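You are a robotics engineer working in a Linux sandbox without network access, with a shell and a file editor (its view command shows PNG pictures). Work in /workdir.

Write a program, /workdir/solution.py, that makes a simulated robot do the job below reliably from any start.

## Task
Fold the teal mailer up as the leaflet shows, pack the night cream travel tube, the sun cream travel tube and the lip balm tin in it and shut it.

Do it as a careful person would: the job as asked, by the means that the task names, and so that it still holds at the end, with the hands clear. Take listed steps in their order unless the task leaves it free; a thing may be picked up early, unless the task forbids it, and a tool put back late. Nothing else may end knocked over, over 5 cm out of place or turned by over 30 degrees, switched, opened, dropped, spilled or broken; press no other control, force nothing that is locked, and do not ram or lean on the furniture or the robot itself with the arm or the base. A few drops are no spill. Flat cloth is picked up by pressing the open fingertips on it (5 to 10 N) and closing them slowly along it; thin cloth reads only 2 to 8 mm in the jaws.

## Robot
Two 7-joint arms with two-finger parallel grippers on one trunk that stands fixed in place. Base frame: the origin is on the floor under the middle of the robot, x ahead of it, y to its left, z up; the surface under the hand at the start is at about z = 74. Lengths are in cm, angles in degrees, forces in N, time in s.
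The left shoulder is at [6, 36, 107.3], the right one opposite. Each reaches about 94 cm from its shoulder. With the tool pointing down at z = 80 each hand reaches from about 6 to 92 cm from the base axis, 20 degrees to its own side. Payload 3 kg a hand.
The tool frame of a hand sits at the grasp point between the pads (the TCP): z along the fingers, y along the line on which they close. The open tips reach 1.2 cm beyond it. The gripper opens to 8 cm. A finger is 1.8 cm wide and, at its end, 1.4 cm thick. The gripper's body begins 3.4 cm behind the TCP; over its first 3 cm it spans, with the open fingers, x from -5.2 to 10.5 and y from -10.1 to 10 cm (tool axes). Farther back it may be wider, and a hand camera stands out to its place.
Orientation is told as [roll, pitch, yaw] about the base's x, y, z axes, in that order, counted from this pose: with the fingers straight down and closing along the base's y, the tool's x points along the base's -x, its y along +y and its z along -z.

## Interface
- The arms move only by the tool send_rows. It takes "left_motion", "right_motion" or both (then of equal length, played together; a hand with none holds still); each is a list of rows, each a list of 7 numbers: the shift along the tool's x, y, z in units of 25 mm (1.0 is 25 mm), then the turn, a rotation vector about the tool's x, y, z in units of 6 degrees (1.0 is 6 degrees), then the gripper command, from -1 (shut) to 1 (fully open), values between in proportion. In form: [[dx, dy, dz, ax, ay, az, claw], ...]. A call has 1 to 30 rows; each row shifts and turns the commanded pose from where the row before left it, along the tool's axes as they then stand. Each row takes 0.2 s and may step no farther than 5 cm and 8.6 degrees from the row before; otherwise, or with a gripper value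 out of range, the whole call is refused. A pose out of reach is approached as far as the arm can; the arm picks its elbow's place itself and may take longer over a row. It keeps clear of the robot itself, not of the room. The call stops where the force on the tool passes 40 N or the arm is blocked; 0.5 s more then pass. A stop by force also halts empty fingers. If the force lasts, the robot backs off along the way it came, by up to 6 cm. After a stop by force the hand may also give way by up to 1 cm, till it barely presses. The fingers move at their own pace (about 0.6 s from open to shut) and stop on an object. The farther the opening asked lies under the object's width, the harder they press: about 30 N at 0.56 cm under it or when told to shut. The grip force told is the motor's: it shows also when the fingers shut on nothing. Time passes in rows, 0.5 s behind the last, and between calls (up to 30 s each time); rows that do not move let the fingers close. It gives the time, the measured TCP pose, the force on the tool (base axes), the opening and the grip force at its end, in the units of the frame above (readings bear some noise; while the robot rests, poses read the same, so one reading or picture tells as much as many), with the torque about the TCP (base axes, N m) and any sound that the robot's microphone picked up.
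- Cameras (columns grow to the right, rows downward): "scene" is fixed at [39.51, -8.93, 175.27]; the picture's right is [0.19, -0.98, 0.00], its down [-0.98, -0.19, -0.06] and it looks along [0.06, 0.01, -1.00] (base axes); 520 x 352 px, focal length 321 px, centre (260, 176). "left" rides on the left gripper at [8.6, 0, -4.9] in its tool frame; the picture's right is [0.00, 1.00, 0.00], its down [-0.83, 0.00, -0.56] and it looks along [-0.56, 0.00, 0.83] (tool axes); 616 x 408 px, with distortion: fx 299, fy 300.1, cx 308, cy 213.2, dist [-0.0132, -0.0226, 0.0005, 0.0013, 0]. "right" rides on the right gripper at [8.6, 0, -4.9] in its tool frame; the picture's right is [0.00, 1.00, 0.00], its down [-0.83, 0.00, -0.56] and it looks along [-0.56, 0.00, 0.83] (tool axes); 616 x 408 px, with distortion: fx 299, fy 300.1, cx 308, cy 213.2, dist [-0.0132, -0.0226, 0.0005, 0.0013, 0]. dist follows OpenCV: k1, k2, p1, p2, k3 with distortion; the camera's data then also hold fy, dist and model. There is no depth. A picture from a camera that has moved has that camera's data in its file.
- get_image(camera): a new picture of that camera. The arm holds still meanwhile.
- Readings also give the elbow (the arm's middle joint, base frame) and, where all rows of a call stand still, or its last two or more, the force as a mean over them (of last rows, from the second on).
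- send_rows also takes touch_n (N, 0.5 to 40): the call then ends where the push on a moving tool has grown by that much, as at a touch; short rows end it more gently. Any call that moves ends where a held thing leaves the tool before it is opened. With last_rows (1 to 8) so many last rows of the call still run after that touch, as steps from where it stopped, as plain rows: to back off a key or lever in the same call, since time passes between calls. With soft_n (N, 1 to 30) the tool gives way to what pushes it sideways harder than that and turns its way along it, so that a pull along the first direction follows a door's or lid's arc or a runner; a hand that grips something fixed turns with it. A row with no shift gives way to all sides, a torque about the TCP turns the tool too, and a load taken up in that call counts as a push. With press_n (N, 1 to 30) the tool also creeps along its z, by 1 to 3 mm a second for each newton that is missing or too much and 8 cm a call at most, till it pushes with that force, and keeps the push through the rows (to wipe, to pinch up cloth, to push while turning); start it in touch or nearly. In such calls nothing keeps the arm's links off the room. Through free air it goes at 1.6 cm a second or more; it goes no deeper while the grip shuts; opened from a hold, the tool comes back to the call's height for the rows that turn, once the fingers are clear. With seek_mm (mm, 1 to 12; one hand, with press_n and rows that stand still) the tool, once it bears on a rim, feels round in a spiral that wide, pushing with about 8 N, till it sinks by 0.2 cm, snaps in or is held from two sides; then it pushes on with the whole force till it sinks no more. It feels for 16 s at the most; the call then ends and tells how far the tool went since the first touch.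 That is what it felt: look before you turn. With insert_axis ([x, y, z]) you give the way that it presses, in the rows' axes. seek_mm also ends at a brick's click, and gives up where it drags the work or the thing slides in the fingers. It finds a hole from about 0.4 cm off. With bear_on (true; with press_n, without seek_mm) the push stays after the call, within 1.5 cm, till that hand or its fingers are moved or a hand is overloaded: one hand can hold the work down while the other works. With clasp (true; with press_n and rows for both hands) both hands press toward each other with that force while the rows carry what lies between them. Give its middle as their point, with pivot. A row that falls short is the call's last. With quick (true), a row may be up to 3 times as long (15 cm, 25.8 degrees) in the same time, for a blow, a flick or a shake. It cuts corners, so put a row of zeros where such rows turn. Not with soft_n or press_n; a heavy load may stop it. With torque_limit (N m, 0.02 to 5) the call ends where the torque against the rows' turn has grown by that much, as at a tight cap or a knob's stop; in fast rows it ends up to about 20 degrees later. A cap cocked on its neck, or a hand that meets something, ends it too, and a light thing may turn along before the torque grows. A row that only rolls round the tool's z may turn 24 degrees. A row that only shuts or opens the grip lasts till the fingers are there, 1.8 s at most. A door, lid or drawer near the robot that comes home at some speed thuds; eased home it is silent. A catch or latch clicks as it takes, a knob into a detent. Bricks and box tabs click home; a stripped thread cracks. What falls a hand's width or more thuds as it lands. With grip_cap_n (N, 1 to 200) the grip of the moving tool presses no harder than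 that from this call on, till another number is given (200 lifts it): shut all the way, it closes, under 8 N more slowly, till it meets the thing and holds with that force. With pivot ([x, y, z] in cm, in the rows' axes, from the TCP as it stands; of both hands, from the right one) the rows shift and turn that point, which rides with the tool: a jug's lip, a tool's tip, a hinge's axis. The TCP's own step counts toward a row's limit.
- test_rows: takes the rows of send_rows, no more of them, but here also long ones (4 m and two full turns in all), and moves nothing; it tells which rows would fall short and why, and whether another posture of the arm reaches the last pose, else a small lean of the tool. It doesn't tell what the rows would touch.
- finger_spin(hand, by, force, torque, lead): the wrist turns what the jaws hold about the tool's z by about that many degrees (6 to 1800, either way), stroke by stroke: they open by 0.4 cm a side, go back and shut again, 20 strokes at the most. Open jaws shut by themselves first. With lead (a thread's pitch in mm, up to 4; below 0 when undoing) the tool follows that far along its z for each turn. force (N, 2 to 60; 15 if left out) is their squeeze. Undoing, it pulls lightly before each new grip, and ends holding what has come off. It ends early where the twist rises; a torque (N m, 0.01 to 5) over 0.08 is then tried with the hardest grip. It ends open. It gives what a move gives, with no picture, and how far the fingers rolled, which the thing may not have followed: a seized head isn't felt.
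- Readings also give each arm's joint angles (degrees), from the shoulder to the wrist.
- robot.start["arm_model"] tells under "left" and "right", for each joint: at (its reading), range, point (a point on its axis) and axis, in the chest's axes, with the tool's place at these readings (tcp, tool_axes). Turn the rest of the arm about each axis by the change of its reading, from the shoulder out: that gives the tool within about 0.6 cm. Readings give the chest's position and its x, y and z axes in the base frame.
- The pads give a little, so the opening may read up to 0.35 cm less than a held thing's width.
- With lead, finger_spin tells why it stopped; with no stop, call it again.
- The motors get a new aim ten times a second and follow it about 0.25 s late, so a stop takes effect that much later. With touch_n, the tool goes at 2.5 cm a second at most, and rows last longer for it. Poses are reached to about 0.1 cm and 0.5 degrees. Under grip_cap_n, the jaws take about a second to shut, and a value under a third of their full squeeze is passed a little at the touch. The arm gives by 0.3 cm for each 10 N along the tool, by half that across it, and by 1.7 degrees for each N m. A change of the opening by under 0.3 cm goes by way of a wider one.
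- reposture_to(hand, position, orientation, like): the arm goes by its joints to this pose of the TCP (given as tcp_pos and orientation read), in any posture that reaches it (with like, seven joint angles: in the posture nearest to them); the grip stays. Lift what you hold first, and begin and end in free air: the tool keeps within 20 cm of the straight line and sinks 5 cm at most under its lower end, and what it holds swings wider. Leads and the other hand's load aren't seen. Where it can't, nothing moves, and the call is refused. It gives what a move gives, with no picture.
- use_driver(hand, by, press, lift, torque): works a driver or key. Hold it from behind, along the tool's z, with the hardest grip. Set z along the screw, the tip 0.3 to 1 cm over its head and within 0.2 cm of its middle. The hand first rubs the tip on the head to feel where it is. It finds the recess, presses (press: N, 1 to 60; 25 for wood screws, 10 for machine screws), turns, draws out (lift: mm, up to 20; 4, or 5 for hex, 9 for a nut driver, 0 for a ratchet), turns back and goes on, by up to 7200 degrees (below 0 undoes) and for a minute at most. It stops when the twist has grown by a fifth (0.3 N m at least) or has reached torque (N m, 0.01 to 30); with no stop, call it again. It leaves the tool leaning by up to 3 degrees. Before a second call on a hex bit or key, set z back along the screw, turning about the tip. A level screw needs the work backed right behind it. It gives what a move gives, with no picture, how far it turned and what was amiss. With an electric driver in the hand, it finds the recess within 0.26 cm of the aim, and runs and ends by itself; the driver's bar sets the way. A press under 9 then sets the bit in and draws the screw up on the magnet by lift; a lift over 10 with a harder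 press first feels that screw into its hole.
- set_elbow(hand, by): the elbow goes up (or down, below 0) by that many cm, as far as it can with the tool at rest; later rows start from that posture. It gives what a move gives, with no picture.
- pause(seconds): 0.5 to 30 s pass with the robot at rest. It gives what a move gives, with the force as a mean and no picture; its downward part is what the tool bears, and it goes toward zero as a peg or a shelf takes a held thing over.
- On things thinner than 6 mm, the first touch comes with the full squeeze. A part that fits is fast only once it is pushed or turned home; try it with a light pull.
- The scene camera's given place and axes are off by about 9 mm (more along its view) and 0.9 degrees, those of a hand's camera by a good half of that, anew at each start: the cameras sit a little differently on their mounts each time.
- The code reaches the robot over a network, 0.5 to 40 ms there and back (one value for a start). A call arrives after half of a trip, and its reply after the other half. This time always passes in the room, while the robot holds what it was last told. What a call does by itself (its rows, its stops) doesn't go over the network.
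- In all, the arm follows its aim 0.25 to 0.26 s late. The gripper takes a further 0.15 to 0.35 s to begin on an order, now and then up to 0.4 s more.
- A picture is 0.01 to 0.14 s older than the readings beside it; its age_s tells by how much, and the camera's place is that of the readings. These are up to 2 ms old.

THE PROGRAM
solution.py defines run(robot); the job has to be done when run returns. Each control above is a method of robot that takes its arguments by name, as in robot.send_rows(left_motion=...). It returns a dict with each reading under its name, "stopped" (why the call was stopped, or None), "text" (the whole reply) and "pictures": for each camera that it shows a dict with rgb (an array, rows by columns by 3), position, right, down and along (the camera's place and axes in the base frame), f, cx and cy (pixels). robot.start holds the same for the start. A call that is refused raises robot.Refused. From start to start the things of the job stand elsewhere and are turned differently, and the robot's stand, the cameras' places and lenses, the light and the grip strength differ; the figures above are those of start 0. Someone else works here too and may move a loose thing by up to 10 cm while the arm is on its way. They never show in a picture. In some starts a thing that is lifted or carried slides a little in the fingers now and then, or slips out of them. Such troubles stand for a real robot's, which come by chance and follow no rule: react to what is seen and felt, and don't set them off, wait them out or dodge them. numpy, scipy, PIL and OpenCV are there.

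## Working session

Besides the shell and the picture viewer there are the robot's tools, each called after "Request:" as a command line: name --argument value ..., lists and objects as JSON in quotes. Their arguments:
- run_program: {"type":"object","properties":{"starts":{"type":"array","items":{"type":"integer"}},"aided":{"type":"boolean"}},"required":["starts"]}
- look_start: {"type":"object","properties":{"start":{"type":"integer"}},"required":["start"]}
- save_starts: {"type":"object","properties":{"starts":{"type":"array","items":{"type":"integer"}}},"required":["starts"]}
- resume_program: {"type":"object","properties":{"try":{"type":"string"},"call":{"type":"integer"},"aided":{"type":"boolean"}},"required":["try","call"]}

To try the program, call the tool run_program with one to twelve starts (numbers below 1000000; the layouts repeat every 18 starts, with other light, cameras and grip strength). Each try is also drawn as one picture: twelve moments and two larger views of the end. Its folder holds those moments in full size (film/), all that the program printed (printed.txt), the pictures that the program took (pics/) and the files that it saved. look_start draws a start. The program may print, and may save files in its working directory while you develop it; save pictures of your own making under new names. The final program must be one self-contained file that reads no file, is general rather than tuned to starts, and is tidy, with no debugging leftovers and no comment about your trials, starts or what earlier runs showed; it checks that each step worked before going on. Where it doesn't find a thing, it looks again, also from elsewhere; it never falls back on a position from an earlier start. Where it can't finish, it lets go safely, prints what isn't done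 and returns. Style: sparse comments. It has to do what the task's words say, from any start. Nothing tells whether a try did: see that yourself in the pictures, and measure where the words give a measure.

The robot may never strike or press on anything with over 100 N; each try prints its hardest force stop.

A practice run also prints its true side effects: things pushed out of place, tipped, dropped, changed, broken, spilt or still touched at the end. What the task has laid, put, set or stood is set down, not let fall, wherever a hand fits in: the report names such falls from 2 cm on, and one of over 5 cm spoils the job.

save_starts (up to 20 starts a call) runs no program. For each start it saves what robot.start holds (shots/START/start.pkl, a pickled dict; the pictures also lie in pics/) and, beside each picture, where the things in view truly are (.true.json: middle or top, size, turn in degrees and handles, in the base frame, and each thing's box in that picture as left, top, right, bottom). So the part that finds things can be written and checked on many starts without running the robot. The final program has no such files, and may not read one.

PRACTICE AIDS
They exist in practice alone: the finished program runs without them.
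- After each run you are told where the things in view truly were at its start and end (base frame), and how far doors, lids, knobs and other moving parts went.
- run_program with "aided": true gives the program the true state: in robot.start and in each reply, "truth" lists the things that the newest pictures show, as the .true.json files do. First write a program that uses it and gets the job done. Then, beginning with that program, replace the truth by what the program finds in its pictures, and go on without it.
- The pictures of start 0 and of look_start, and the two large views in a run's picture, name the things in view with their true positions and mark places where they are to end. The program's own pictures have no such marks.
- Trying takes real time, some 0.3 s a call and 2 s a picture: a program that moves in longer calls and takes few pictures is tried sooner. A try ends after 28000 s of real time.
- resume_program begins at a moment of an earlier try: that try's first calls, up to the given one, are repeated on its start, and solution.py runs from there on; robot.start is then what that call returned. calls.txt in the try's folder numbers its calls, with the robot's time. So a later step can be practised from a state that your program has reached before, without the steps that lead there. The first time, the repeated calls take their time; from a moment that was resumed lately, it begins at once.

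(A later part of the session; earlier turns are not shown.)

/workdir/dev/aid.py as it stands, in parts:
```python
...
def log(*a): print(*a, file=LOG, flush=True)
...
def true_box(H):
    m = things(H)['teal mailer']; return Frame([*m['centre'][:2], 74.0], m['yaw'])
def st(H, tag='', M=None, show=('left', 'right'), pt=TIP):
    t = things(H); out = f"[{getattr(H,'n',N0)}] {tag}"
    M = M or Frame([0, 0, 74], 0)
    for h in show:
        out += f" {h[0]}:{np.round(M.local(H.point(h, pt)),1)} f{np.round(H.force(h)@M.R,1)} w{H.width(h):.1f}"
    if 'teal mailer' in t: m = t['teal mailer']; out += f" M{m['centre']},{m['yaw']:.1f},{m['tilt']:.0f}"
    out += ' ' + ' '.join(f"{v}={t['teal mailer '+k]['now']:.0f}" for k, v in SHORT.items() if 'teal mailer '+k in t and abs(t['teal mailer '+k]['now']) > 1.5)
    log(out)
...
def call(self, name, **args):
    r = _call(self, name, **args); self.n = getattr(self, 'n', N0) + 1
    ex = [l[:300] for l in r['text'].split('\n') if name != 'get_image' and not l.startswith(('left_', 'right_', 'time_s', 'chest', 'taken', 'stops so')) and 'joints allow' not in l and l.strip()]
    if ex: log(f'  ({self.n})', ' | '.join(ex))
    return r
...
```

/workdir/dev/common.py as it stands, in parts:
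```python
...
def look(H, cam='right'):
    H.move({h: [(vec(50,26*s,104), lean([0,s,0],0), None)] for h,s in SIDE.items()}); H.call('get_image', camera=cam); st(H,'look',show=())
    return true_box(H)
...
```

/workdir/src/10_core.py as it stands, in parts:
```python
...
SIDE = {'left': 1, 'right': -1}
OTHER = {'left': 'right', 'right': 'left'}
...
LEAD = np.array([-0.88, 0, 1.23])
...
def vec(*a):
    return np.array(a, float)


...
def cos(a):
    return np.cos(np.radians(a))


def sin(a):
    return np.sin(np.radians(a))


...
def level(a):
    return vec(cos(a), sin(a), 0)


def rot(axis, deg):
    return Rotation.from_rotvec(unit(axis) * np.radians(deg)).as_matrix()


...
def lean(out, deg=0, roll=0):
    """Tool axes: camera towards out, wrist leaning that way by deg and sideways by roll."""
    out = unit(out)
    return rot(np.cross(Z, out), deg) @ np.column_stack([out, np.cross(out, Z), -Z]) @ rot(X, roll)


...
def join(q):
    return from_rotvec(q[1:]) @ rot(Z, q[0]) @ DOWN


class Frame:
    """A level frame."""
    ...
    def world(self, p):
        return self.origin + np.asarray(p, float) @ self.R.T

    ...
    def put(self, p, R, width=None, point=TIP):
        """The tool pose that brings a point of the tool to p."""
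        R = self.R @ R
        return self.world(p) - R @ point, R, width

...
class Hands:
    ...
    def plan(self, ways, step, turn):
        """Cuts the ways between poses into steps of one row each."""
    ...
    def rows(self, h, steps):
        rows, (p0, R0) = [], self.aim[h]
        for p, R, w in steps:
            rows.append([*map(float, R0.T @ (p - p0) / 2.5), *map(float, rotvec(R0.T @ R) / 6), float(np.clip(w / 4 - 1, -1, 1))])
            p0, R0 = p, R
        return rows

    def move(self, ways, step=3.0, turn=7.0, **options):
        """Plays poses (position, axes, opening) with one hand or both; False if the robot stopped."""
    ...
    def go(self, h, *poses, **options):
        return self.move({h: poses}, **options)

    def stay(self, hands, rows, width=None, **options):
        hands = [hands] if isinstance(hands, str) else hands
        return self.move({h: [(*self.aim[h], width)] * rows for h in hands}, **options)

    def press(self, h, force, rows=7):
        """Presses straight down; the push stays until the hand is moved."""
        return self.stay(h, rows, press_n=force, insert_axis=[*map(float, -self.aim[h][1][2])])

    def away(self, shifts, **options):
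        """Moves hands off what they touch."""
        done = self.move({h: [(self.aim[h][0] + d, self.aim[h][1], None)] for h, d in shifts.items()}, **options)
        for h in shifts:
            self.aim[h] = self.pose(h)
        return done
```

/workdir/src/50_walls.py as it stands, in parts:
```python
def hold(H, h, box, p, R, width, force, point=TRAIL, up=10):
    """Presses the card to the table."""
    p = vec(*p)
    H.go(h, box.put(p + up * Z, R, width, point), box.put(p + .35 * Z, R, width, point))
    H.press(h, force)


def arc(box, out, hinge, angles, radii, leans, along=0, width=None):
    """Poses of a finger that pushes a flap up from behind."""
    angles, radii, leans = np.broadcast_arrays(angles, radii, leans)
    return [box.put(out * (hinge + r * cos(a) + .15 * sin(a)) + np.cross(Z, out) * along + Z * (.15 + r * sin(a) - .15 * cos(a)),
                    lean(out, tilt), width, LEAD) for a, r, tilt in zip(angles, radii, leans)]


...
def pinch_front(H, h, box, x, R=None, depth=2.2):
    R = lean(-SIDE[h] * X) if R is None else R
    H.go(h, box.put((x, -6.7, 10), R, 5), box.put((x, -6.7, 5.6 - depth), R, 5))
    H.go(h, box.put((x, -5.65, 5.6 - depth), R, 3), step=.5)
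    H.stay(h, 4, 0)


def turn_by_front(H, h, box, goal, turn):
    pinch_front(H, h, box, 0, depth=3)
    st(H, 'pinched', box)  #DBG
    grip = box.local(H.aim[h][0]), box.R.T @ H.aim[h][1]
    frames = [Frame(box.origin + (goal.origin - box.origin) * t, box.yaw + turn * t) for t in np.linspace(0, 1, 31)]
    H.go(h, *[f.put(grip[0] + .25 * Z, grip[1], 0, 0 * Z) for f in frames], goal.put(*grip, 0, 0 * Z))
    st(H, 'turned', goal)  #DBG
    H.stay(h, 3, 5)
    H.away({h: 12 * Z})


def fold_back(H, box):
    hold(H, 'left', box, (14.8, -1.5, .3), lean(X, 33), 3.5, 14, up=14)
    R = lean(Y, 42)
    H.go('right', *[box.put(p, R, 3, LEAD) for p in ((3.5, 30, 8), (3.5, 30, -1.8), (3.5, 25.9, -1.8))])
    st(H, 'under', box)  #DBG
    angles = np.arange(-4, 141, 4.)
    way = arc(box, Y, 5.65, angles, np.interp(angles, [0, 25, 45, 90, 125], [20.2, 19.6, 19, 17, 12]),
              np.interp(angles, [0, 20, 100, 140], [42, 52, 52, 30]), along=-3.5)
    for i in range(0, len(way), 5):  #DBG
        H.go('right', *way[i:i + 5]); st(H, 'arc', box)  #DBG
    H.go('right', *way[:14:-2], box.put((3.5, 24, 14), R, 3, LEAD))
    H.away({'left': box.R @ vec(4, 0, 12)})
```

View /workdir/pics/m.png

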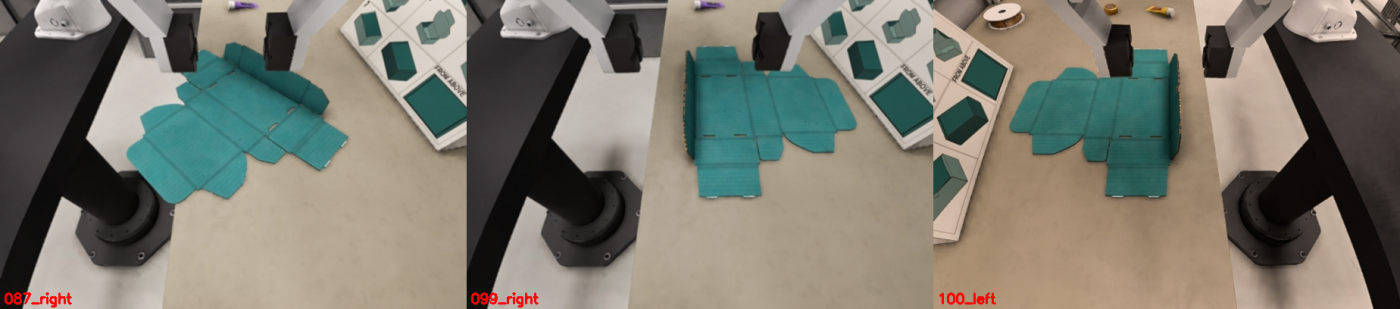

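```bash
cd /workdir; cat > dev/t.py <<'E'
def ok(H,h,poses):
    steps={h:[]}
    st_=H.plan({h:poses},12,40)[h]
    r=H.robot.test_rows(**{h+'_motion':H.rows(h,st_)}); return r['text']
def run(robot):
    H = Hands(robot); h='right'
    H.move({h: [(vec(50,40*s,104), lean([0,s,0],0), None)] for h,s in SIDE.items()})
    H.go(h,(vec(45,-15,85),lean([-1,-1,0]),3))
    F=Frame([0,0,74],0); first=True
    for hd in (180,-155,-135,-115,-90):
      for y in (5,-7,-20):
        out=''
        for ln in (15,25,35,45):
            lo,hi=16,48
            for k in range(4):
                x=(lo+hi)/2; R=lean(level(hd),ln)
                t=ok(H,h,[F.put((max(x,42),y,4),R,3),F.put((x,y,-1.5),R,3)])
                if first: log(t); first=False
                if 'short' in t or 'would' in t.replace("would touch",''): lo=x; last=t
                else: hi=x
            out+=f' lean{ln}:{hi:.0f}'
        log(hd,y,out, last[:200].replace('\n','|') if y==5 else '')
E
dev/b
```

```text
(no output)
```

Request:
run_program --starts '[1]'

```text
start 1: the program ran to its end; ended at 8 s after 242 calls; force stops 0; side effects: none; picture: runs/034_start1/film.png
truly, at the start (base frame, cm): teal mailer middle [56.3, -0.6, 74.1], turned -65.0 degrees; night cream travel tube middle [54.1, 43.3, 74.8], turned -71.0 degrees; teal mailer inside top [56.7, -0.5, 74.3], turned -65.0 degrees; sun cream travel tube middle [52.2, -22.8, 74.8], turned -128.0 degrees; lip balm tin middle [74.7, -15.5, 74.9], turned -20.0 degrees; teal mailer right inner wall middle [64.1, -17.1, 74.1], turned to 0.0 degrees (shut 90.0, open 0.0); teal mailer right front ear middle [53.8, -14.6, 74.1], turned to -0.0 degrees (shut 90.0, open 0.0); teal mailer left inner wall middle [48.5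, 15.8, 74.1], turned to 0.0 degrees (shut 90.0, open 0.0); teal mailer right wall top middle [62.8, -14.4, 74.1], turned to 0.0 degrees (shut 90.0, open 0.0); teal mailer right outer wall middle [61.5, -11.6, 74.1], turned to -0.0 degrees (shut 90.0, open 0.0); teal mailer left wall top middle [49.8, 13.1, 74.1], turned to 0.0 degrees (shut 90.0, open 0.0); teal mailer left outer wall middle [51.1, 10.3, 74.1], turned to -0.0 degrees (shut 90.0, open 0.0); teal mailer left back ear middle [58.9, 13.3, 74.1], turned to 0.0 degrees (shut 90.0, open 0.0); teal mailer right back ear middle [68.7, -7.4, 74.1], turned to 0.0 degrees (shut 90.0, open 0.0); teal mailer left front ear middle [43.9, 6.2, 74.1], turned to -0.0 degrees (shut 90.0, open 0.0); teal mailer front wall middle [48.8, -4.2, 74.1], turned to 0.0 degrees (shut 90.0, open 0.0)
truly, at the end (base frame, cm): teal mailer middle [56.3, -0.6, 74.1], turned -65.0 degrees; night cream travel tube middle [54.1, 43.3, 74.8], turned -71.0 degrees; teal mailer inside top [56.7, -0.5, 74.3], turned -65.0 degrees; sun cream travel tube middle [52.2, -22.8, 74.8], turned -128.0 degrees; lip balm tin middle [74.7, -15.5, 74.9], turned -20.0 degrees; teal mailer right front ear middle [53.8, -14.6, 74.1], turned to -0.0 degrees (shut 90.0, open 0.0); teal mailer front wall middle [48.8, -4.2, 74.1], turned to 0.0 degrees (shut 90.0, open 0.0); teal mailer right outer wall middle [61.5, -11.6, 74.1], turned to -0.0 degrees (shut 90.0, open 0.0); teal mailer right wall top middle [62.8, -14.4, 74.1], turned to 0.0 degrees (shut 90.0, open 0.0); teal mailer right inner wall middle [64.1, -17.1, 74.1], turned to 0.0 degrees (shut 90.0, open 0.0); teal mailer left front ear middle [43.9, 6.2, 74.1], turned to -0.0 degrees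 (shut 90.0, open 0.0); teal mailer right back ear middle [68.7, -7.4, 74.1], turned to 0.0 degrees (shut 90.0, open 0.0); teal mailer left outer wall middle [51.1, 10.3, 74.1], turned to -0.0 degrees (shut 90.0, open 0.0); teal mailer back wall middle [63.9, 3.0, 74.1], turned to -0.0 degrees (shut 90.0, open 0.0); teal mailer left wall top middle [49.8, 13.1, 74.1], turned to 0.0 degrees (shut 90.0, open 0.0); teal mailer left inner wall middle [48.5, 15.8, 74.1], turned to 0.0 degrees (shut 90.0, open 0.0)
truly, parts that move: teal mailer right inner wall turns from 90 (shut) to 0 (open) degrees: 0 at the start, 0 to 0 on the way, 0 at the end; teal mailer right front ear turns from 90 (shut) to 0 (open) degrees: -0 at the start, -0 to -0 on the way, -0 at the end; teal mailer left inner wall turns from 90 (shut) to 0 (open) degrees: 0 at the start, 0 to 0 on the way, 0 at the end; teal mailer right wall top turns from 90 (shut) to 0 (open) degrees: 0 at the start, 0 to 0 on the way, 0 at the end; teal mailer right outer wall turns from 90 (shut) to 0 (open) degrees: -0 at the start, -0 to -0 on the way, -0 at the end; teal mailer left wall top turns from 90 (shut) to 0 (open) degrees: 0 at the start, 0 to 0 on the way, 0 at the end; teal mailer left outer wall turns from 90 (shut) to 0 (open) degrees: -0 at the start, -0 to -0 on the way, -0 at the end; teal mailer left back ear turns from 90 (shut) to 0 (open) degrees: 0 at the start, 0 to 0 on the way, 0 at the end
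```

```bash
cd /workdir; dev/l 300
```

```text
/workdir/runs/034_start1/ last call: 242 8.5 s test_rows
every row is in reach
180 5 lean15:18 lean25:28 lean35:30 lean45:30 right hand would fall short: row 4 (row 4: the arm would meet the robot's body; short by 2.1 cm and 0.0 degrees; no clear posture reaches the last pose from here; it does with the tool turned by [0.0,
180 -7 lean15:18 lean25:28 lean35:30 lean45:30 
180 -20 lean15:20 lean25:28 lean35:30 lean45:40 
-155 5 lean15:20 lean25:28 lean35:30 lean45:30 right hand would fall short: row 4 (row 4: the arm would meet the robot's body; short by 1.3 cm and 0.0 degrees; no clear posture reaches the last pose from here; it does with the tool turned by [-13.
-155 -7 lean15:20 lean25:28 lean35:30 lean45:30 
-155 -20 lean15:20 lean25:28 lean35:32 lean45:48 
-135 5 lean15:20 lean25:26 lean35:28 lean45:28 right hand would fall short: row 4 (row 4: the arm would meet the robot's body; short by 0.9 cm and 0.0 degrees; no clear posture reaches the last pose from here; it does with the tool turned by [-21.
-135 -7 lean15:20 lean25:26 lean35:28 lean45:42 
-135 -20 lean15:22 lean25:26 lean35:30 lean45:30 
-115 5 lean15:20 lean25:24 lean35:24 lean45:28 right hand would fall short: row 4 (row 4: joint 2, 5 at its end (1 is at the shoulder); short by 1.3 cm and 1.0 degrees; no clear posture reaches the last pose from here; it does with the tool turned
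-115 -7 lean15:20 lean25:22 lean35:24 lean45:28 
-115 -20 lean15:22 lean25:22 lean35:24 lean45:26 
-90 5 lean15:20 lean25:20 lean35:20 lean45:20 right hand would fall short: row 5 (row 5: the arm would meet the robot's body; short by 1.9 cm and 0.0 degrees; no clear posture reaches the last pose from here)
-90 -7 lean15:20 lean25:20 lean35:20 lean45:20 
-90 -20 lean15:20 lean25:20 lean35:22 lean45:24 
```

```bash
cd /workdir
python3 - <<'E'
s=open('/workdir/src/50_walls.py').read()
s=s[:s.index('def fold_back')]+'''def fold_back(H, box):
    hold(H, 'left', box, (14.8, -1.5, .3), lean(X, 33), 3.5, 14, up=14)
    H.go('right', *[box.put(p, lean(Y, tilt), 0, LEAD) for p, tilt in (((4.5, 28.3, 6), 10), ((4.5, 28.3, -2.2), 20), ((4.5, 25.9, -2.2), 33))])
    st(H, 'under', box)  #DBG
    angles = np.arange(-4, 145, 4.)
    way = arc(box, Y, 5.65, angles, np.interp(angles, [0, 25, 85, 125], [20.2, 20, 19.5, 12]),
              np.interp(angles, [0, 40, 85, 105, 140], [33, 33, 55, 50, 30]), along=-4.5)
    for i in range(0, len(way), 5):  #DBG
        H.go('right', *way[i:i + 5]); st(H, 'arc', box)  #DBG
    H.go('right', *way[:15:-2], box.put((4.5, 20, 17), lean(Y, 30), 0, LEAD))
    H.away({'left': box.R @ vec(4, 0, 12)})
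'''
s=s.replace('''    H.stay(h, 3, 5)
    H.away({h: 12 * Z})
''','''    release_front(H, h, goal)


def release_front(H, h, box):
    """Lets the wall spring back before the fingers open, so that it does not shove the blank."""
    p, R = H.aim[h]
    crease, back = box.world((0, -5.65, .15)), rot(box.R @ X, 16)
    H.go(h, (crease + back @ (p - crease), back @ R, 0), turn=4)
    H.stay(h, 3, 4)
    H.away({h: back @ Z * 10})
''')
open('/workdir/src/50_walls.py','w').write(s)
E
cat > dev/t.py <<'E'
N0=43
def run(robot):
    H = Hands(robot); box=true_box(H)
    turn_by_front(H,'right',box,Frame([57.2,6,74],140),-130); box=look(H)
    fold_back(H,box); box=look(H)
    turn_by_front(H,'right',box,Frame([54,0,74],-90),130); box=look(H); H.call('get_image',camera='left')
E
dev/b
```

```text
(no output)
```

Request:
resume_program --try "032_start1" --call 43 --aided true

```text
start 1: the program ran to its end; ended at 158 s after 36 calls; force stops 0; side effects: none; picture: runs/035_start1/film.png
truly, at the start (base frame, cm): teal mailer middle [56.3, -0.6, 74.1], turned -65.0 degrees; night cream travel tube middle [54.1, 43.3, 74.8], turned -71.0 degrees; teal mailer inside top [56.7, -0.5, 74.3], turned -65.0 degrees; sun cream travel tube middle [52.2, -22.8, 74.8], turned -128.0 degrees; lip balm tin middle [74.7, -15.5, 74.9], turned -20.0 degrees; teal mailer right inner wall middle [64.1, -17.1, 74.1], turned to 0.0 degrees (shut 90.0, open 0.0); teal mailer right front ear middle [53.8, -14.6, 74.1], turned to -0.0 degrees (shut 90.0, open 0.0); teal mailer left inner wall middle [48.5, 15.8, 74.1], turned to 0.0 degrees (shut 90.0, open 0.0); teal mailer right wall top middle [62.8, -14.4, 74.1], turned to 0.0 degrees (shut 90.0, open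 0.0); teal mailer right outer wall middle [61.5, -11.6, 74.1], turned to -0.0 degrees (shut 90.0, open 0.0); teal mailer left wall top middle [49.8, 13.1, 74.1], turned to 0.0 degrees (shut 90.0, open 0.0); teal mailer left outer wall middle [51.1, 10.3, 74.1], turned to -0.0 degrees (shut 90.0, open 0.0); teal mailer left back ear middle [58.9, 13.3, 74.1], turned to 0.0 degrees (shut 90.0, open 0.0); teal mailer right back ear middle [68.7, -7.4, 74.1], turned to 0.0 degrees (shut 90.0, open 0.0); teal mailer left front ear middle [43.9, 6.2, 74.1], turned to -0.0 degrees (shut 90.0, open 0.0); teal mailer front wall middle [48.8, -4.2, 74.1], turned to 0.0 degrees (shut 90.0, open 0.0)
truly, at the end (base frame, cm): teal mailer middle [55.8, -0.1, 74.1], turned -90.0 degrees; night cream travel tube middle [54.1, 43.3, 74.8], turned -71.0 degrees; teal mailer inside top [56.2, -0.1, 74.3], turned -90.0 degrees; sun cream travel tube middle [51.9, -41.9, 74.8], turned -128.0 degrees; lip balm tin middle [67.9, -42.0, 74.9], turned -20.0 degrees; teal mailer right lid wing middle [66.4, -10.3, 84.1], turned to 0.3 degrees (shut 90.0, open 0.0); teal mailer left lid wing middle [66.4, 10.1, 84.1], turned to 0.1 degrees (shut 90.0, open 0.0); teal mailer right front ear middle [49.2, -11.5, 76.6], turned to -0.7 degrees (shut 90.0, open 0.0); teal mailer left front ear middle [49.3, 11.4, 76.6], turned to -0.7 degrees (shut 90.0, open 0.0); teal mailer right inner wall middle [55.8, -18.3, 74.2], turned to -0.0 degrees (shut 90.0, open 0.0); teal mailer left inner wall middle [55.9, 18.1, 74.2], turned to 0.0 degrees (shut 90.0, open 0.0); teal mailer right wall top middle [55.8, -15.3, 74.2], turned to 0.3 degrees (shut 90.0, open 0.0); teal mailer left wall top middle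 [55.9, 15.1, 74.2], turned to 0.1 degrees (shut 90.0, open 0.0); teal mailer right outer wall middle [55.8, -12.2, 74.2], turned to 0.2 degrees (shut 90.0, open 0.0); teal mailer right back ear middle [62.7, -11.6, 76.5], turned to -1.2 degrees (shut 90.0, open 0.0); teal mailer left outer wall middle [55.9, 12.0, 74.2], turned to 0.1 degrees (shut 90.0, open 0.0)
truly, parts that move: teal mailer right inner wall turns from 90 (shut) to 0 (open) degrees: 0 at the start, 0 to 0 on the way, -0 at the end; teal mailer right front ear turns from 90 (shut) to 0 (open) degrees: -0 at the start, -5.2 to 0.1 on the way, -0.7 at the end; teal mailer left inner wall turns from 90 (shut) to 0 (open) degrees: 0 at the start, 0 to 0 on the way, 0 at the end; teal mailer right wall top turns from 90 (shut) to 0 (open) degrees: 0 at the start, 0 to 0.8 on the way, 0.3 at the end; teal mailer right outer wall turns from 90 (shut) to 0 (open) degrees: -0 at the start, -0.6 to 0.5 on the way, 0.2 at the end; teal mailer left wall top turns from 90 (shut) to 0 (open) degrees: 0 at the start, 0 to 0.1 on the way, 0.1 at the end; teal mailer left outer wall turns from 90 (shut) to 0 (open) degrees: -0 at the start, -0 to 0.1 on the way, 0.1 at the end; teal mailer left back ear turns from 90 (shut) to 0 (open) degrees: 0 at the start, -1.2 to 0.1 on the way, -1.2 at the end
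```

```bash
cd /workdir; dev/l 250; dev/m -3:
```

```text
/workdir/runs/035_start1/ last call: 79 158.4 s get_image
[46] pinched l:[-25.8 3. 28.8] f[0.2 0.4 -0.7] w8.0 r:[0. -5.6 2.6] f[1. -1.3 6.9] w0.3 M[47.0, 0.1, 74.1],-91.0,0 F=90
[48] turned l:[18. -10.8 28.8] f[-0.9 0.3 -0.3] w8.0 r:[-0. -5.5 2.6] f[-0.3 -0.5 2.6] w0.2 M[57.2, 5.8, 74.1],140.0,0 F=90
 (51) right hand out of reach, approached as far as the arm can: row 4 (row 4: the arm would meet the other arm; short by 2.5 cm and 0.0 degrees)
[53] look M[57.1, 5.9, 74.1],140.0,0 F=70
[56] under l:[14.3 -1.5 0.7] f[2. -0.8 13.4] w3.5 r:[4.8 26.6 -2.7] f[0. 0. 0.1] w0.0 M[57.1, 5.9, 74.2],140.0,0 F=70
[57] arc l:[14.3 -1.5 0.7] f[2.4 -0.6 13. ] w3.5 r:[4.5 26.1 3.7] f[-1.6 1.4 -1. ] w0.0 M[57.2, 5.9, 74.2],140.0,0 F=70 B=9 L=8 T=2
[58] arc l:[14.2 -1.5 0.7] f[1. -0.4 12.7] w3.5 r:[4.5 23.3 10.1] f[-0.2 1.8 -0.9] w0.0 M[57.2, 5.9, 74.2],141.0,0 F=70 B=22 L=14 T=4
[59] arc l:[14.2 -1.5 0.7] f[2.5 -1.6 13. ] w3.5 r:[4.5 18.4 15.2] f[-0.1 2.1 -0.1] w0.0 M[57.2, 5.9, 74.2],141.0,0 F=70 B=42 L=14 T=4
[60] arc l:[14.2 -1.5 0.7] f[0.8 -0.5 12.9] w3.5 r:[4.5 12.3 18.2] f[0.2 1.3 -1.2] w0.0 M[57.3, 5.9, 74.2],141.0,0 F=70 B=63 L=12 T=4
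[61] arc l:[14.2 -1.5 0.7] f[0.4 0.2 14.2] w3.5 r:[4.6 5.7 17.7] f[-0.1 1.5 -0.1] w0.0 M[57.3, 5.9, 74.2],141.0,0 F=70 B=85 L=9 T=3
[62] arc l:[14.2 -1.5 0.7] f[1.5 -0.4 13.6] w3.5 r:[4.6 1. 13.2] f[-0.3 0.9 1.5] w0.0 M[57.3, 5.9, 74.2],141.0,0 F=70 B=107 L=7
[63] arc l:[14.2 -1.5 0.7] f[0.3 -0.2 12.9] w3.5 r:[4.4 -1.5 8.7] f[0.5 1.3 0.3] w0.0 M[57.3, 5.9, 74.2],141.0,0 F=70 B=128 L=6
[64] arc l:[14.2 -1.5 0.7] f[1.6 0.9 13.8] w3.5 r:[4.5 -3.3 6.9] f[-0.7 2. 1.2] w0.0 M[57.3, 6.0, 74.2],141.0,0 F=70 B=137 L=12 rbe=-2
[68] look M[57.3, 6.0, 74.2],141.0,0 F=70
[71] pinched l:[18.2 -10.8 29. ] f[0. -1.3 -0.2] w3.5 r:[-0.1 -5.9 2.8] f[-0. -0.8 1.9] w0.3 M[57.4, 6.1, 74.1],141.0,0 F=90 B=65
[73] turned l:[-25.8 -4.1 29. ] f[-0.3 0.9 0.9] w3.5 r:[-0. -5.4 2.8] f[0.4 0.5 1.2] w0.2 M[54.3, -0.1, 74.1],-90.0,0 F=89 B=64
[78] look M[55.8, -0.1, 74.1],-90.0,0 
```

View /workdir/pics/m.png

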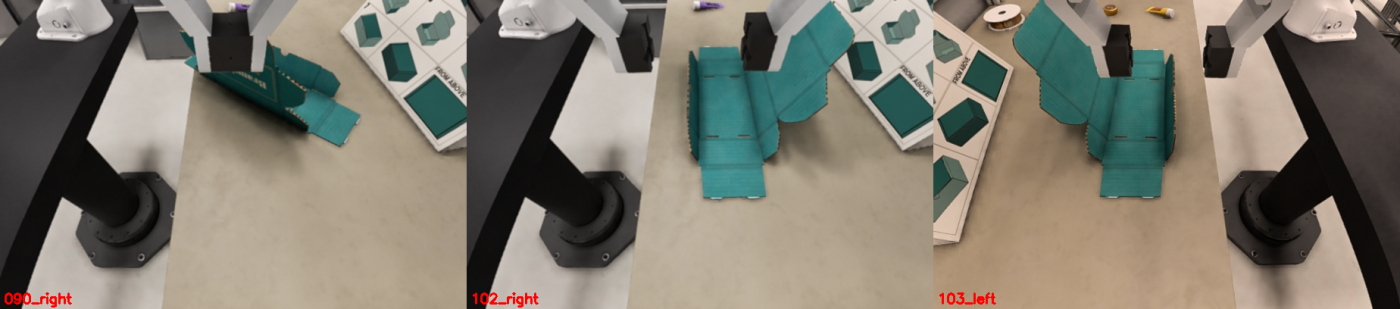

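```bash
cd /workdir
cat > src/20_model.py <<'E'


def mirrored(half):
    return half + [(-x, y) for x, y in half[::-1]]


def side_panels(s):
    def part(parent, hinge, outline):
        return parent, (s * hinge, 0), s * X, [(s * x, y) for x, y in outline]

    ear = [(9, 5.9), (14.2, 5.9), (14.2, 9.25), (12, 10.9), (9, 10.9)]
    return {('front ear', s): part('front', 9, [(x, -y) for x, y in ear]),
            ('back ear', s): part('back', 9, ear),
            ('outer', s): part('base', 9.33, [(9.33, -5.8), (14.82, -5.8), (14.82, 5.8), (9.33, 5.8)]),
            ('top', s): part(('outer', s), 14.82, [(14.82, -5.4), (15.5, -5.4), (15.5, 5.4), (14.82, 5.4)]),
            ('inner', s): part(('top', s), 15.5, [(15.5, -5.3), (20.8, -5.05), (20.8, 5.05), (15.5, 5.3)]),
            ('wing', s): part('lid', 8.2, [(8.2, 11.45), (10.2, 12.45), (11.6, 13.95), (12.7, 15.85), (12.7, 19.75), (8.2, 21.45)])}


# The flat blank: x to the right, y towards the lid. Each panel: parent, point on its crease, way out from it, outline.
PANELS = {
    'base': (None, None, None, mirrored([(9.33, -5.65), (9.33, 5.65)])),
    'front': ('base', (0, -5.65), -Y, mirrored([(.01, -10), (.8, -10.35), (1.1, -11.1), (9, -11.1), (9, -5.65)])),
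    'back': ('base', (0, 5.65), Y, mirrored([(9, 5.65), (9, 11.15)])),
    'lid': ('back', (0, 11.15), Y, mirrored([(8.2, 11.15), (8.2, 22.1)])),
    'tuck': ('lid', (0, 22.1), Y, mirrored([(7.7, 22.1), (7.7, 25.4), (7.2, 26.5), (6.1, 27)])),
    **side_panels(1), **side_panels(-1)}


def folded(angles):
    """For each panel, the turn and shift that take it from the flat blank to its folded place."""
    places = {}
    for name, (parent, crease, out, _) in PANELS.items():
        R, t = places.get(parent, (np.eye(3), np.zeros(3)))
        if angles.get(name):
            c, turn = vec(*crease, .15), rot(np.cross(out, Z), angles[name])
            R, t = R @ turn, t + R @ (c - turn @ c)
        places[name] = R, t
    return places
E
cat > dev/clear.py <<'E'
import glob
for f in sorted(glob.glob('/workdir/src/*.py')): exec(open(f).read())
np.set_printoptions(precision=1, suppress=True, linewidth=200)
def _box(x0,x1,y0,y1,z0,z1,d=.3):
    g=np.stack(np.meshgrid(*[np.linspace(a,b,int(abs(b-a)/d)+2) for a,b in((x0,x1),(y0,y1),(z0,z1))]),-1).reshape(-1,3)
    return g[np.isclose(g,[x0,y0,z0]).any(1)|np.isclose(g,[x1,y1,z1]).any(1)]
def hand_parts(w):
    P={'body':_box(-3.2,3.2,-10.2,10.2,-10,-3.4),'blk':_box(-5.2,-3.2,-1.75,1.75,-9,-4.3),'cam':_box(7,10.5,-2,2,-8,-3.9),'wrist':_box(-4.5,4.5,-4.5,4.5,-20,-10,.6)}
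    for s in(1,-1):
        f=_box(-.9,.9,0,1,-3.4,1.23,.15); f[:,1]=s*(w/2+f[:,1]*np.interp(f[:,2],[-3.4,-.8,1.23],[2.6,1.5,1.4])); P['f%+d'%s]=f
    return P
def clear(pose,angles,limit=1.2):
    p,R,w=pose; out=[]; pl=folded(angles)
    for hn,pts in hand_parts(w).items():
        W=pts@R.T+p
        if W[:,2].min()<limit: out.append((W[:,2].min(),hn,'table'))
        for n,(Rr,t) in pl.items():
            q=(W-t)@Rr; poly=np.array(PANELS[n][3],np.float32); m=(abs(q[:,2]-.15)<limit+.15)&(q[:,:2]>poly.min(0)-limit).all(1)&(q[:,:2]<poly.max(0)+limit).all(1)
            if not m.any(): continue
            q=q[m]; d=np.array([cv2.pointPolygonTest(poly,(float(a),float(b)),True) for a,b in q[:,:2]])
            e=np.hypot(np.maximum(-d,0),np.maximum(abs(q[:,2]-.15)-.15,0)); ins=(d>0)&(e<.08)
            v=-d[ins].max() if ins.any() else e.min()
            if v<limit: out.append((v,hn,n))
    return ' '.join(f"{h}/{n if isinstance(n,str) else n[0]+'%+d'%n[1]}:{v:.1f}" for v,h,n in sorted(out,key=lambda o:o[0]))
BOX=Frame([0,0,0],0)
E
cat > src/60_ears.py <<'E'


def back_ear_way(box, s):
    """The outer finger of the open hand sweeps the ear round while the hand swings clear of the lid."""
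    way = []
    #            x     y    z  swing lean roll
    for x, y, z, swing, tilt, roll in ((14.0, 9.6, 9, 0, 30, 10), (13.1, 9.3, 2.3, 0, 30, 10), (13.1, 5.6, 2.3, 5, 28, 10),
                                       (12.6, 4.1, 2.4, 25, 24, 10), (11.5, 3.1, 2.5, 50, 14, 10), (9.9, 2.8, 2.6, 75, 6, 8),
                                       (8.2, 3.0, 2.7, 90, 4, 5), (6.0, 3.9, 2.7, 90, 4, 0), (5.2, 4.7, 2.7, 90, 8, 0),
                                       (9.5, 3, 3, 90, 4, 0), (10, 2.5, 9, 90, 4, 0)):
        R = lean(vec(s * cos(swing), -sin(swing), 0), tilt, s * roll)
        way.append(box.put((s * x, y, z), R, 4, vec(0, -2 * s, 1.23)))
    return way


def front_ear_way(box, s):
    R, way = lean(s * X), []
    for e in range(0, 151, 15):
        push = vec(-s * sin(e), cos(e), 0)
        way.append(vec(9 * s, -5.65, 2.3) + 3.5 * vec(s * cos(e), sin(e), 0) - push * (.15 + .9 * abs(sin(e)) + 1.5 * abs(cos(e))))
    start, end = way[0] - 1.8 * Y, vec(11.8 * s, -2.2, 2.3)
    return [box.put(p, R, 0) for p in [start + 7 * Z, start, *way, way[7], end, end + 7 * Z]]
E
python3 - <<'E'
exec(open('/workdir/dev/clear.py').read())
for P,(B,e) in zip(back_ear_way(BOX,1),[(65,0),(65,0),(80,12),(85,30),(80,52),(72,78),(65,100),(60,128),(55,140),(65,85),(65,75)]):
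    print(B,e,clear(P,{'front':90,'back':B,('back ear',1):e}))
for P,e in zip(front_ear_way(BOX,1),[0,0,*range(0,151,15),105,85,85]):
    print(e,clear(P,{'front':90,'back':65,('back ear',1):75,('front ear',1):e}))
E
```

```text
65 0 f-1/wing+1:0.5
65 0 f+1/back ear+1:0.6 body/wing+1:0.7 f+1/outer+1:0.7 cam/table:0.8 f+1/table:1.0
80 12 f-1/back ear+1:-1.7 body/front ear+1:0.0 f+1/outer+1:0.7 body/wing+1:1.0 f+1/table:1.0
85 30 f-1/back ear+1:-2.0 body/front ear+1:-1.1 body/front:-0.3 body/wing+1:0.8 f+1/outer+1:0.9 f+1/table:1.2
80 52 f-1/back ear+1:-2.1 body/front:-0.9 cam/front ear+1:0.3 body/front ear+1:0.9 body/wing+1:1.0 f+1/base:1.1
72 78 f-1/back ear+1:-2.1 cam/front:0.7 cam/front ear+1:1.1 blk/lid:1.2
65 100 f-1/back ear+1:-2.1
60 128 f-1/back ear+1:-2.2
55 140 f-1/back ear+1:-2.2 cam/front:0.8
65 85 f-1/back ear+1:-2.1
65 75 
0 
0 
0 f-1/front ear+1:-2.3
15 f-1/front ear+1:-2.1 body/back ear+1:1.1
30 f-1/front ear+1:-1.8 body/back ear+1:0.9
45 f-1/front ear+1:-1.3 body/back ear+1:0.8 f+1/front ear+1:1.1
60 f-1/front ear+1:-0.9 f+1/front ear+1:0.7 body/back ear+1:0.8
75 f-1/front ear+1:-0.8 f+1/front ear+1:0.4 body/back ear+1:0.8 body/lid:1.0 body/wing+1:1.0
90 f+1/front ear+1:-2.3 f-1/front ear+1:-1.7 body/lid:0.5 body/wing+1:0.5 body/back ear+1:0.8
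105 f+1/front ear+1:-2.4 body/lid:0.3 body/wing+1:0.3 f-1/front ear+1:0.4 body/back ear+1:0.8
120 f+1/front ear+1:-2.3 body/lid:0.2 body/wing+1:0.2 f-1/front ear+1:0.7 body/back ear+1:0.8
135 f+1/front ear+1:-2.1 body/lid:0.3 body/wing+1:0.3 body/back ear+1:0.8 f-1/front ear+1:1.1
150 f+1/front ear+1:-1.6 body/lid:0.6 body/wing+1:0.6 body/back ear+1:0.8 f+1/front:1.1
105 f+1/front ear+1:-2.4 body/lid:0.3 body/wing+1:0.3 f-1/front ear+1:0.4 body/back ear+1:0.8
85 body/wing+1:0.6 body/lid:0.7 body/back ear+1:0.8
85 
```

```bash
cd /workdir; sed -i 's/tilt, s \* roll)/tilt, -s * roll)/; s/-5.65, 2.3) + 3.5/-5.65, 2.9) + 3.4/; s/-2.2, 2.3)/-2.4, 2.9)/' src/60_ears.py
python3 - <<'E'
exec(open('/workdir/dev/clear.py').read())
for P,(B,e) in zip(back_ear_way(BOX,1),[(65,0),(65,0),(80,12),(85,30),(80,52),(72,78),(65,100),(60,128),(55,140),(65,85),(65,75)]):
    print(B,e,clear(P,{'front':90,'back':B,('back ear',1):e}))
E
cat >> src/60_ears.py <<'E'


def hold_front(H, h, box, x, tilt=25, force=10):
    pinch_front(H, h, box, x, lean(-SIDE[h] * X, tilt), depth=2.6)
    H.press(h, force, 6)
E
cat > dev/t.py <<'E'
N0=79
def run(robot):
    H = Hands(robot); box=true_box(H); H.call('get_image',camera='right')
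    for s,h in ((1,'right'),(-1,'left')):
        o=OTHER[h]
        hold_front(H,o,box,-5*s); st(H,'hold',box,[o])
        way=back_ear_way(box,s)
        for i,j in ((0,2),(2,4),(4,6),(6,8),(8,9),(9,11)): H.go(h,*way[i:j],step=1.5); st(H,'back',box,[h])
        way=front_ear_way(box,s)
        for i,j in ((0,2),(2,9),(9,13),(13,16)): H.go(h,*way[i:j],step=1.5); st(H,'front',box,[h])
        H.go(h,(vec(50,26*SIDE[h],98), lean([0,SIDE[h],0],0), 8)); H.call('get_image',camera=h)
        H.go(o,(H.aim[o][0]+.35*Z,H.aim[o][1],0)); release_front(H,o,box); st(H,'released',box,[o]); box=look(H,h)
E
dev/b
```

```text
65 0 f-1/wing+1:0.5
65 0 blk/wing+1:-1.3 body/wing+1:0.7 f+1/back ear+1:1.1
80 12 f-1/back ear+1:0.1 blk/wing+1:0.7 body/wing+1:1.0
85 30 f-1/back ear+1:-2.0 blk/wing+1:0.5 body/wing+1:0.8
80 52 f-1/back ear+1:-2.1 blk/wing+1:0.7 body/wing+1:1.0 wrist/wing+1:1.2
72 78 f-1/back ear+1:-2.2 blk/wing+1:0.8 blk/lid:1.1
65 100 f-1/back ear+1:-2.0
60 128 f-1/back ear+1:-2.2
55 140 f-1/back ear+1:-2.2 cam/front:0.8
65 85 f-1/back ear+1:-2.1
65 75 
```

Request:
resume_program --try "035_start1" --call 79 --aided true

```text
start 1: the program ran to its end; ended at 240 s after 45 calls; force stops 0; side effects: none; picture: runs/036_start1/film.png
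truly, at the start (base frame, cm): teal mailer middle [56.3, -0.6, 74.1], turned -65.0 degrees; night cream travel tube middle [54.1, 43.3, 74.8], turned -71.0 degrees; teal mailer inside top [56.7, -0.5, 74.3], turned -65.0 degrees; sun cream travel tube middle [52.2, -22.8, 74.8], turned -128.0 degrees; lip balm tin middle [74.7, -15.5, 74.9], turned -20.0 degrees; teal mailer right inner wall middle [64.1, -17.1, 74.1], turned to 0.0 degrees (shut 90.0, open 0.0); teal mailer right front ear middle [53.8, -14.6, 74.1], turned to -0.0 degrees (shut 90.0, open 0.0); teal mailer left inner wall middle [48.5, 15.8, 74.1], turned to 0.0 degrees (shut 90.0, open 0.0); teal mailer right wall top middle [62.8, -14.4, 74.1], turned to 0.0 degrees (shut 90.0, open 0.0); teal mailer right outer wall middle [61.5, -11.6, 74.1], turned to -0.0 degrees (shut 90.0, open 0.0); teal mailer left wall top middle [49.8, 13.1, 74.1], turned to 0.0 degrees (shut 90.0, open 0.0); teal mailer left outer wall middle [51.1, 10.3, 74.1], turned to -0.0 degrees (shut 90.0, open 0.0); teal mailer left back ear middle [58.9, 13.3, 74.1], turned to 0.0 degrees (shut 90.0, open 0.0); teal mailer right back ear middle [68.7, -7.4, 74.1], turned to 0.0 degrees (shut 90.0, open 0.0); teal mailer left front ear middle [43.9, 6.2, 74.1], turned to -0.0 degrees (shut 90.0, open 0.0); teal mailer front wall middle [48.8, -4.2, 74.1], turned to 0.0 degrees (shut 90.0, open 0.0)
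truly, at the end (base frame, cm): teal mailer middle [53.9, -0.2, 74.1], turned -90.0 degrees; night cream travel tube middle [54.1, 43.3, 74.8], turned -71.0 degrees; teal mailer inside top [54.3, -0.2, 74.3], turned -90.0 degrees; sun cream travel tube middle [51.9, -41.9, 74.8], turned -128.0 degrees; lip balm tin middle [67.9, -42.0, 74.9], turned -20.0 degrees; teal mailer right lid wing middle [65.6, -10.5, 83.4], turned to 0.3 degrees (shut 90.0, open 0.0); teal mailer left lid wing middle [65.7, 9.9, 83.4], turned to 0.1 degrees (shut 90.0, open 0.0); teal mailer right inner wall middle [53.7, -18.4, 74.2], turned to -0.0 degrees (shut 90.0, open 0.0); teal mailer left inner wall middle [54.0, 18.0, 74.2], turned to -0.0 degrees (shut 90.0, open 0.0); teal mailer right front ear middle [49.5, -9.7, 77.4], turned to 76.5 degrees (shut 90.0, open 0.0); teal mailer left front ear middle [49.6, 9.5, 77.4], turned to 74.6 degrees (shut 90.0, open 0.0); teal mailer right wall top middle [53.8, -15.4, 74.2], turned to 0.3 degrees (shut 90.0, open 0.0); teal mailer left wall top middle [54.0, 15.0, 74.2], turned to 0.0 degrees (shut 90.0, open 0.0); teal mailer right back ear middle [58.9, -9.9, 77.6], turned to 72.7 degrees (shut 90.0, open 0.0); teal mailer left back ear middle [59.0, 9.3, 77.7], turned to 77.1 degrees (shut 90.0, open 0.0); teal mailer right outer wall middle [53.8, -12.3, 74.2], turned to 0.3 degrees (shut 90.0, open 0.0)
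truly, parts that move: teal mailer right inner wall turns from 90 (shut) to 0 (open) degrees: 0 at the start, 0 to 0 on the way, -0 at the end; teal mailer right front ear turns from 90 (shut) to 0 (open) degrees: -0 at the start, -0.8 to 152.2 on the way, 76.5 at the end; teal mailer left inner wall turns from 90 (shut) to 0 (open) degrees: 0 at the start, 0 to 0 on the way, -0 at the end; teal mailer right wall top turns from 90 (shut) to 0 (open) degrees: 0 at the start, 0 to 0.9 on the way, 0.3 at the end; teal mailer right outer wall turns from 90 (shut) to 0 (open) degrees: -0 at the start, -0.8 to 0.4 on the way, 0.3 at the end; teal mailer left wall top turns from 90 (shut) to 0 (open) degrees: 0 at the start, 0 to 0 on the way, 0 at the end; teal mailer left outer wall turns from 90 (shut) to 0 (open) degrees: -0 at the start, -0 to 0.6 on the way, 0.2 at the end; teal mailer left back ear turns from 90 (shut) to 0 (open) degrees: 0 at the start, -1.2 to 146.8 on the way, 77.1 at the end
```

```bash
cd /workdir; dev/l 250; dev/m -4:
```

```text
/workdir/runs/036_start1/ last call: 124 240.4 s get_image
[84] hold l:[-4.9 -5.7 3. ] f[-1.2 -2.5 12.6] w0.3 M[54.2, -0.1, 74.1],-90.0,0 F=90 B=60
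[85] back r:[13.5 7.2 2.5] f[0.9 0.2 -0.4] w4.0 M[54.2, -0.1, 74.1],-90.0,0 F=90 B=60
[86] back r:[12.1 2.2 2.7] f[1.7 0.4 -1.3] w4.0 M[54.1, -0.1, 74.2],-91.0,0 F=90 B=76 rbe=30
[87] back r:[8.1 2.2 2.9] f[0.8 0.7 -0.6] w4.0 M[54.2, -0.1, 74.2],-90.0,0 F=90 B=71 rbe=76
[88] back r:[4.4 3.9 2.8] f[5.4 -0.2 2.1] w4.0 M[54.4, 0.1, 74.2],-89.0,0 F=90 B=61 rbe=138
[89] back r:[3.7 4.8 2.8] f[10.8 -3.6 2.4] w4.0 M[54.7, 0.6, 74.2],-88.0,0 F=90 B=56 rbe=139
[90] back r:[8.2 2.5 8.9] f[0.8 0.3 -0.5] w4.0 M[54.5, 0.2, 74.2],-89.0,0 F=90 B=55 rbe=73
[91] front r:[12.5 -9.1 2.9] f[0.1 0.5 0.4] w0.0 M[54.4, 0.1, 74.1],-90.0,0 F=90 B=55
[92] front r:[10.2 -2.3 2.9] f[0.9 0.5 -0.4] w0.0 M[54.4, 0.1, 74.1],-90.0,0 F=89 B=55 rfe=84 rbe=73
[93] front r:[7.2 -2.3 2.9] f[-0.2 0.8 1.4] w0.0 M[54.4, 0.1, 74.1],-90.0,0 F=89 B=55 rfe=152 rbe=73
[94] front r:[12. -2.5 9.9] f[0.1 0.5 0.1] w0.0 M[54.4, 0.1, 74.2],-90.0,0 F=90 B=55 rfe=77 rbe=73
[100] released l:[-5.1 -9.4 12.5] f[-0.2 0.9 -0.2] w4.0 M[54.1, 0.0, 74.1],-90.0,0 F=70 B=56 rfe=77 rbe=73
[102] look M[54.1, 0.0, 74.1],-90.0,0 rfe=77 rbe=73
[106] hold r:[5.1 -5.8 3. ] f[1. -2.2 11.5] w0.3 M[54.0, -0.1, 74.1],-90.0,0 F=90 B=56 rfe=76 rbe=73
[107] back l:[-13.1 7.4 2.5] f[-1. 0.8 -0.3] w4.0 M[54.0, -0.1, 74.1],-90.0,0 F=90 rfe=76 rbe=73
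[108] back l:[-11.8 2.3 2.7] f[-1. 1.3 0.7] w4.0 M[53.9, -0.1, 74.1],-90.0,0 F=90 rfe=76 lbe=30 rbe=73
[109] back l:[-7.9 2.4 2.8] f[-2.6 0.3 1. ] w4.0 M[54.0, -0.2, 74.1],-90.0,0 F=90 B=72 rfe=76 lbe=76 rbe=73
[110] back l:[-4. 4. 2.7] f[-2.8 0.2 1.7] w4.0 M[54.1, -0.4, 74.2],-91.0,0 F=90 B=60 rfe=76 lbe=144 rbe=73
[111] back l:[-3.5 4.8 2.6] f[-10.6 -2.6 2.6] w4.0 M[54.4, -0.8, 74.1],-92.0,0 F=90 B=56 rfe=76 lbe=147 rbe=73
[112] back l:[-7.9 2.6 8.9] f[0.4 0.4 0.5] w4.0 M[54.1, -0.3, 74.2],-91.0,0 F=90 B=56 rfe=76 lbe=77 rbe=73
[113] front l:[-12.2 -9. 2.9] f[-1.4 -0.6 -0.7] w0.0 M[54.0, -0.2, 74.1],-90.0,0 F=90 B=56 rfe=76 lbe=77 rbe=73
[114] front l:[-9.9 -2.2 2.9] f[-1.6 -0.3 1.3] w0.0 M[54.1, -0.3, 74.2],-91.0,0 F=90 B=56 lfe=88 rfe=76 lbe=77 rbe=73
[115] front l:[-7. -2.2 3. ] f[-1.3 1.4 0.3] w0.0 M[54.1, -0.2, 74.1],-91.0,0 F=90 B=56 lfe=148 rfe=76 lbe=77 rbe=73
[116] front l:[-11.6 -2.4 9.9] f[-0.7 -0.4 -0.4] w0.0 M[54.0, -0.2, 74.2],-90.0,0 F=90 B=56 lfe=75 rfe=76 lbe=77 rbe=73
[122] released r:[5.1 -9.4 12.3] f[0.7 0.4 -0.3] w4.0 M[53.9, -0.2, 74.1],-90.0,0 F=70 B=57 lfe=75 rfe=76 lbe=77 rbe=73
[124] look M[53.9, -0.2, 74.1],-90.0,0 lfe=75 rfe=76 lbe=77 rbe=73
```

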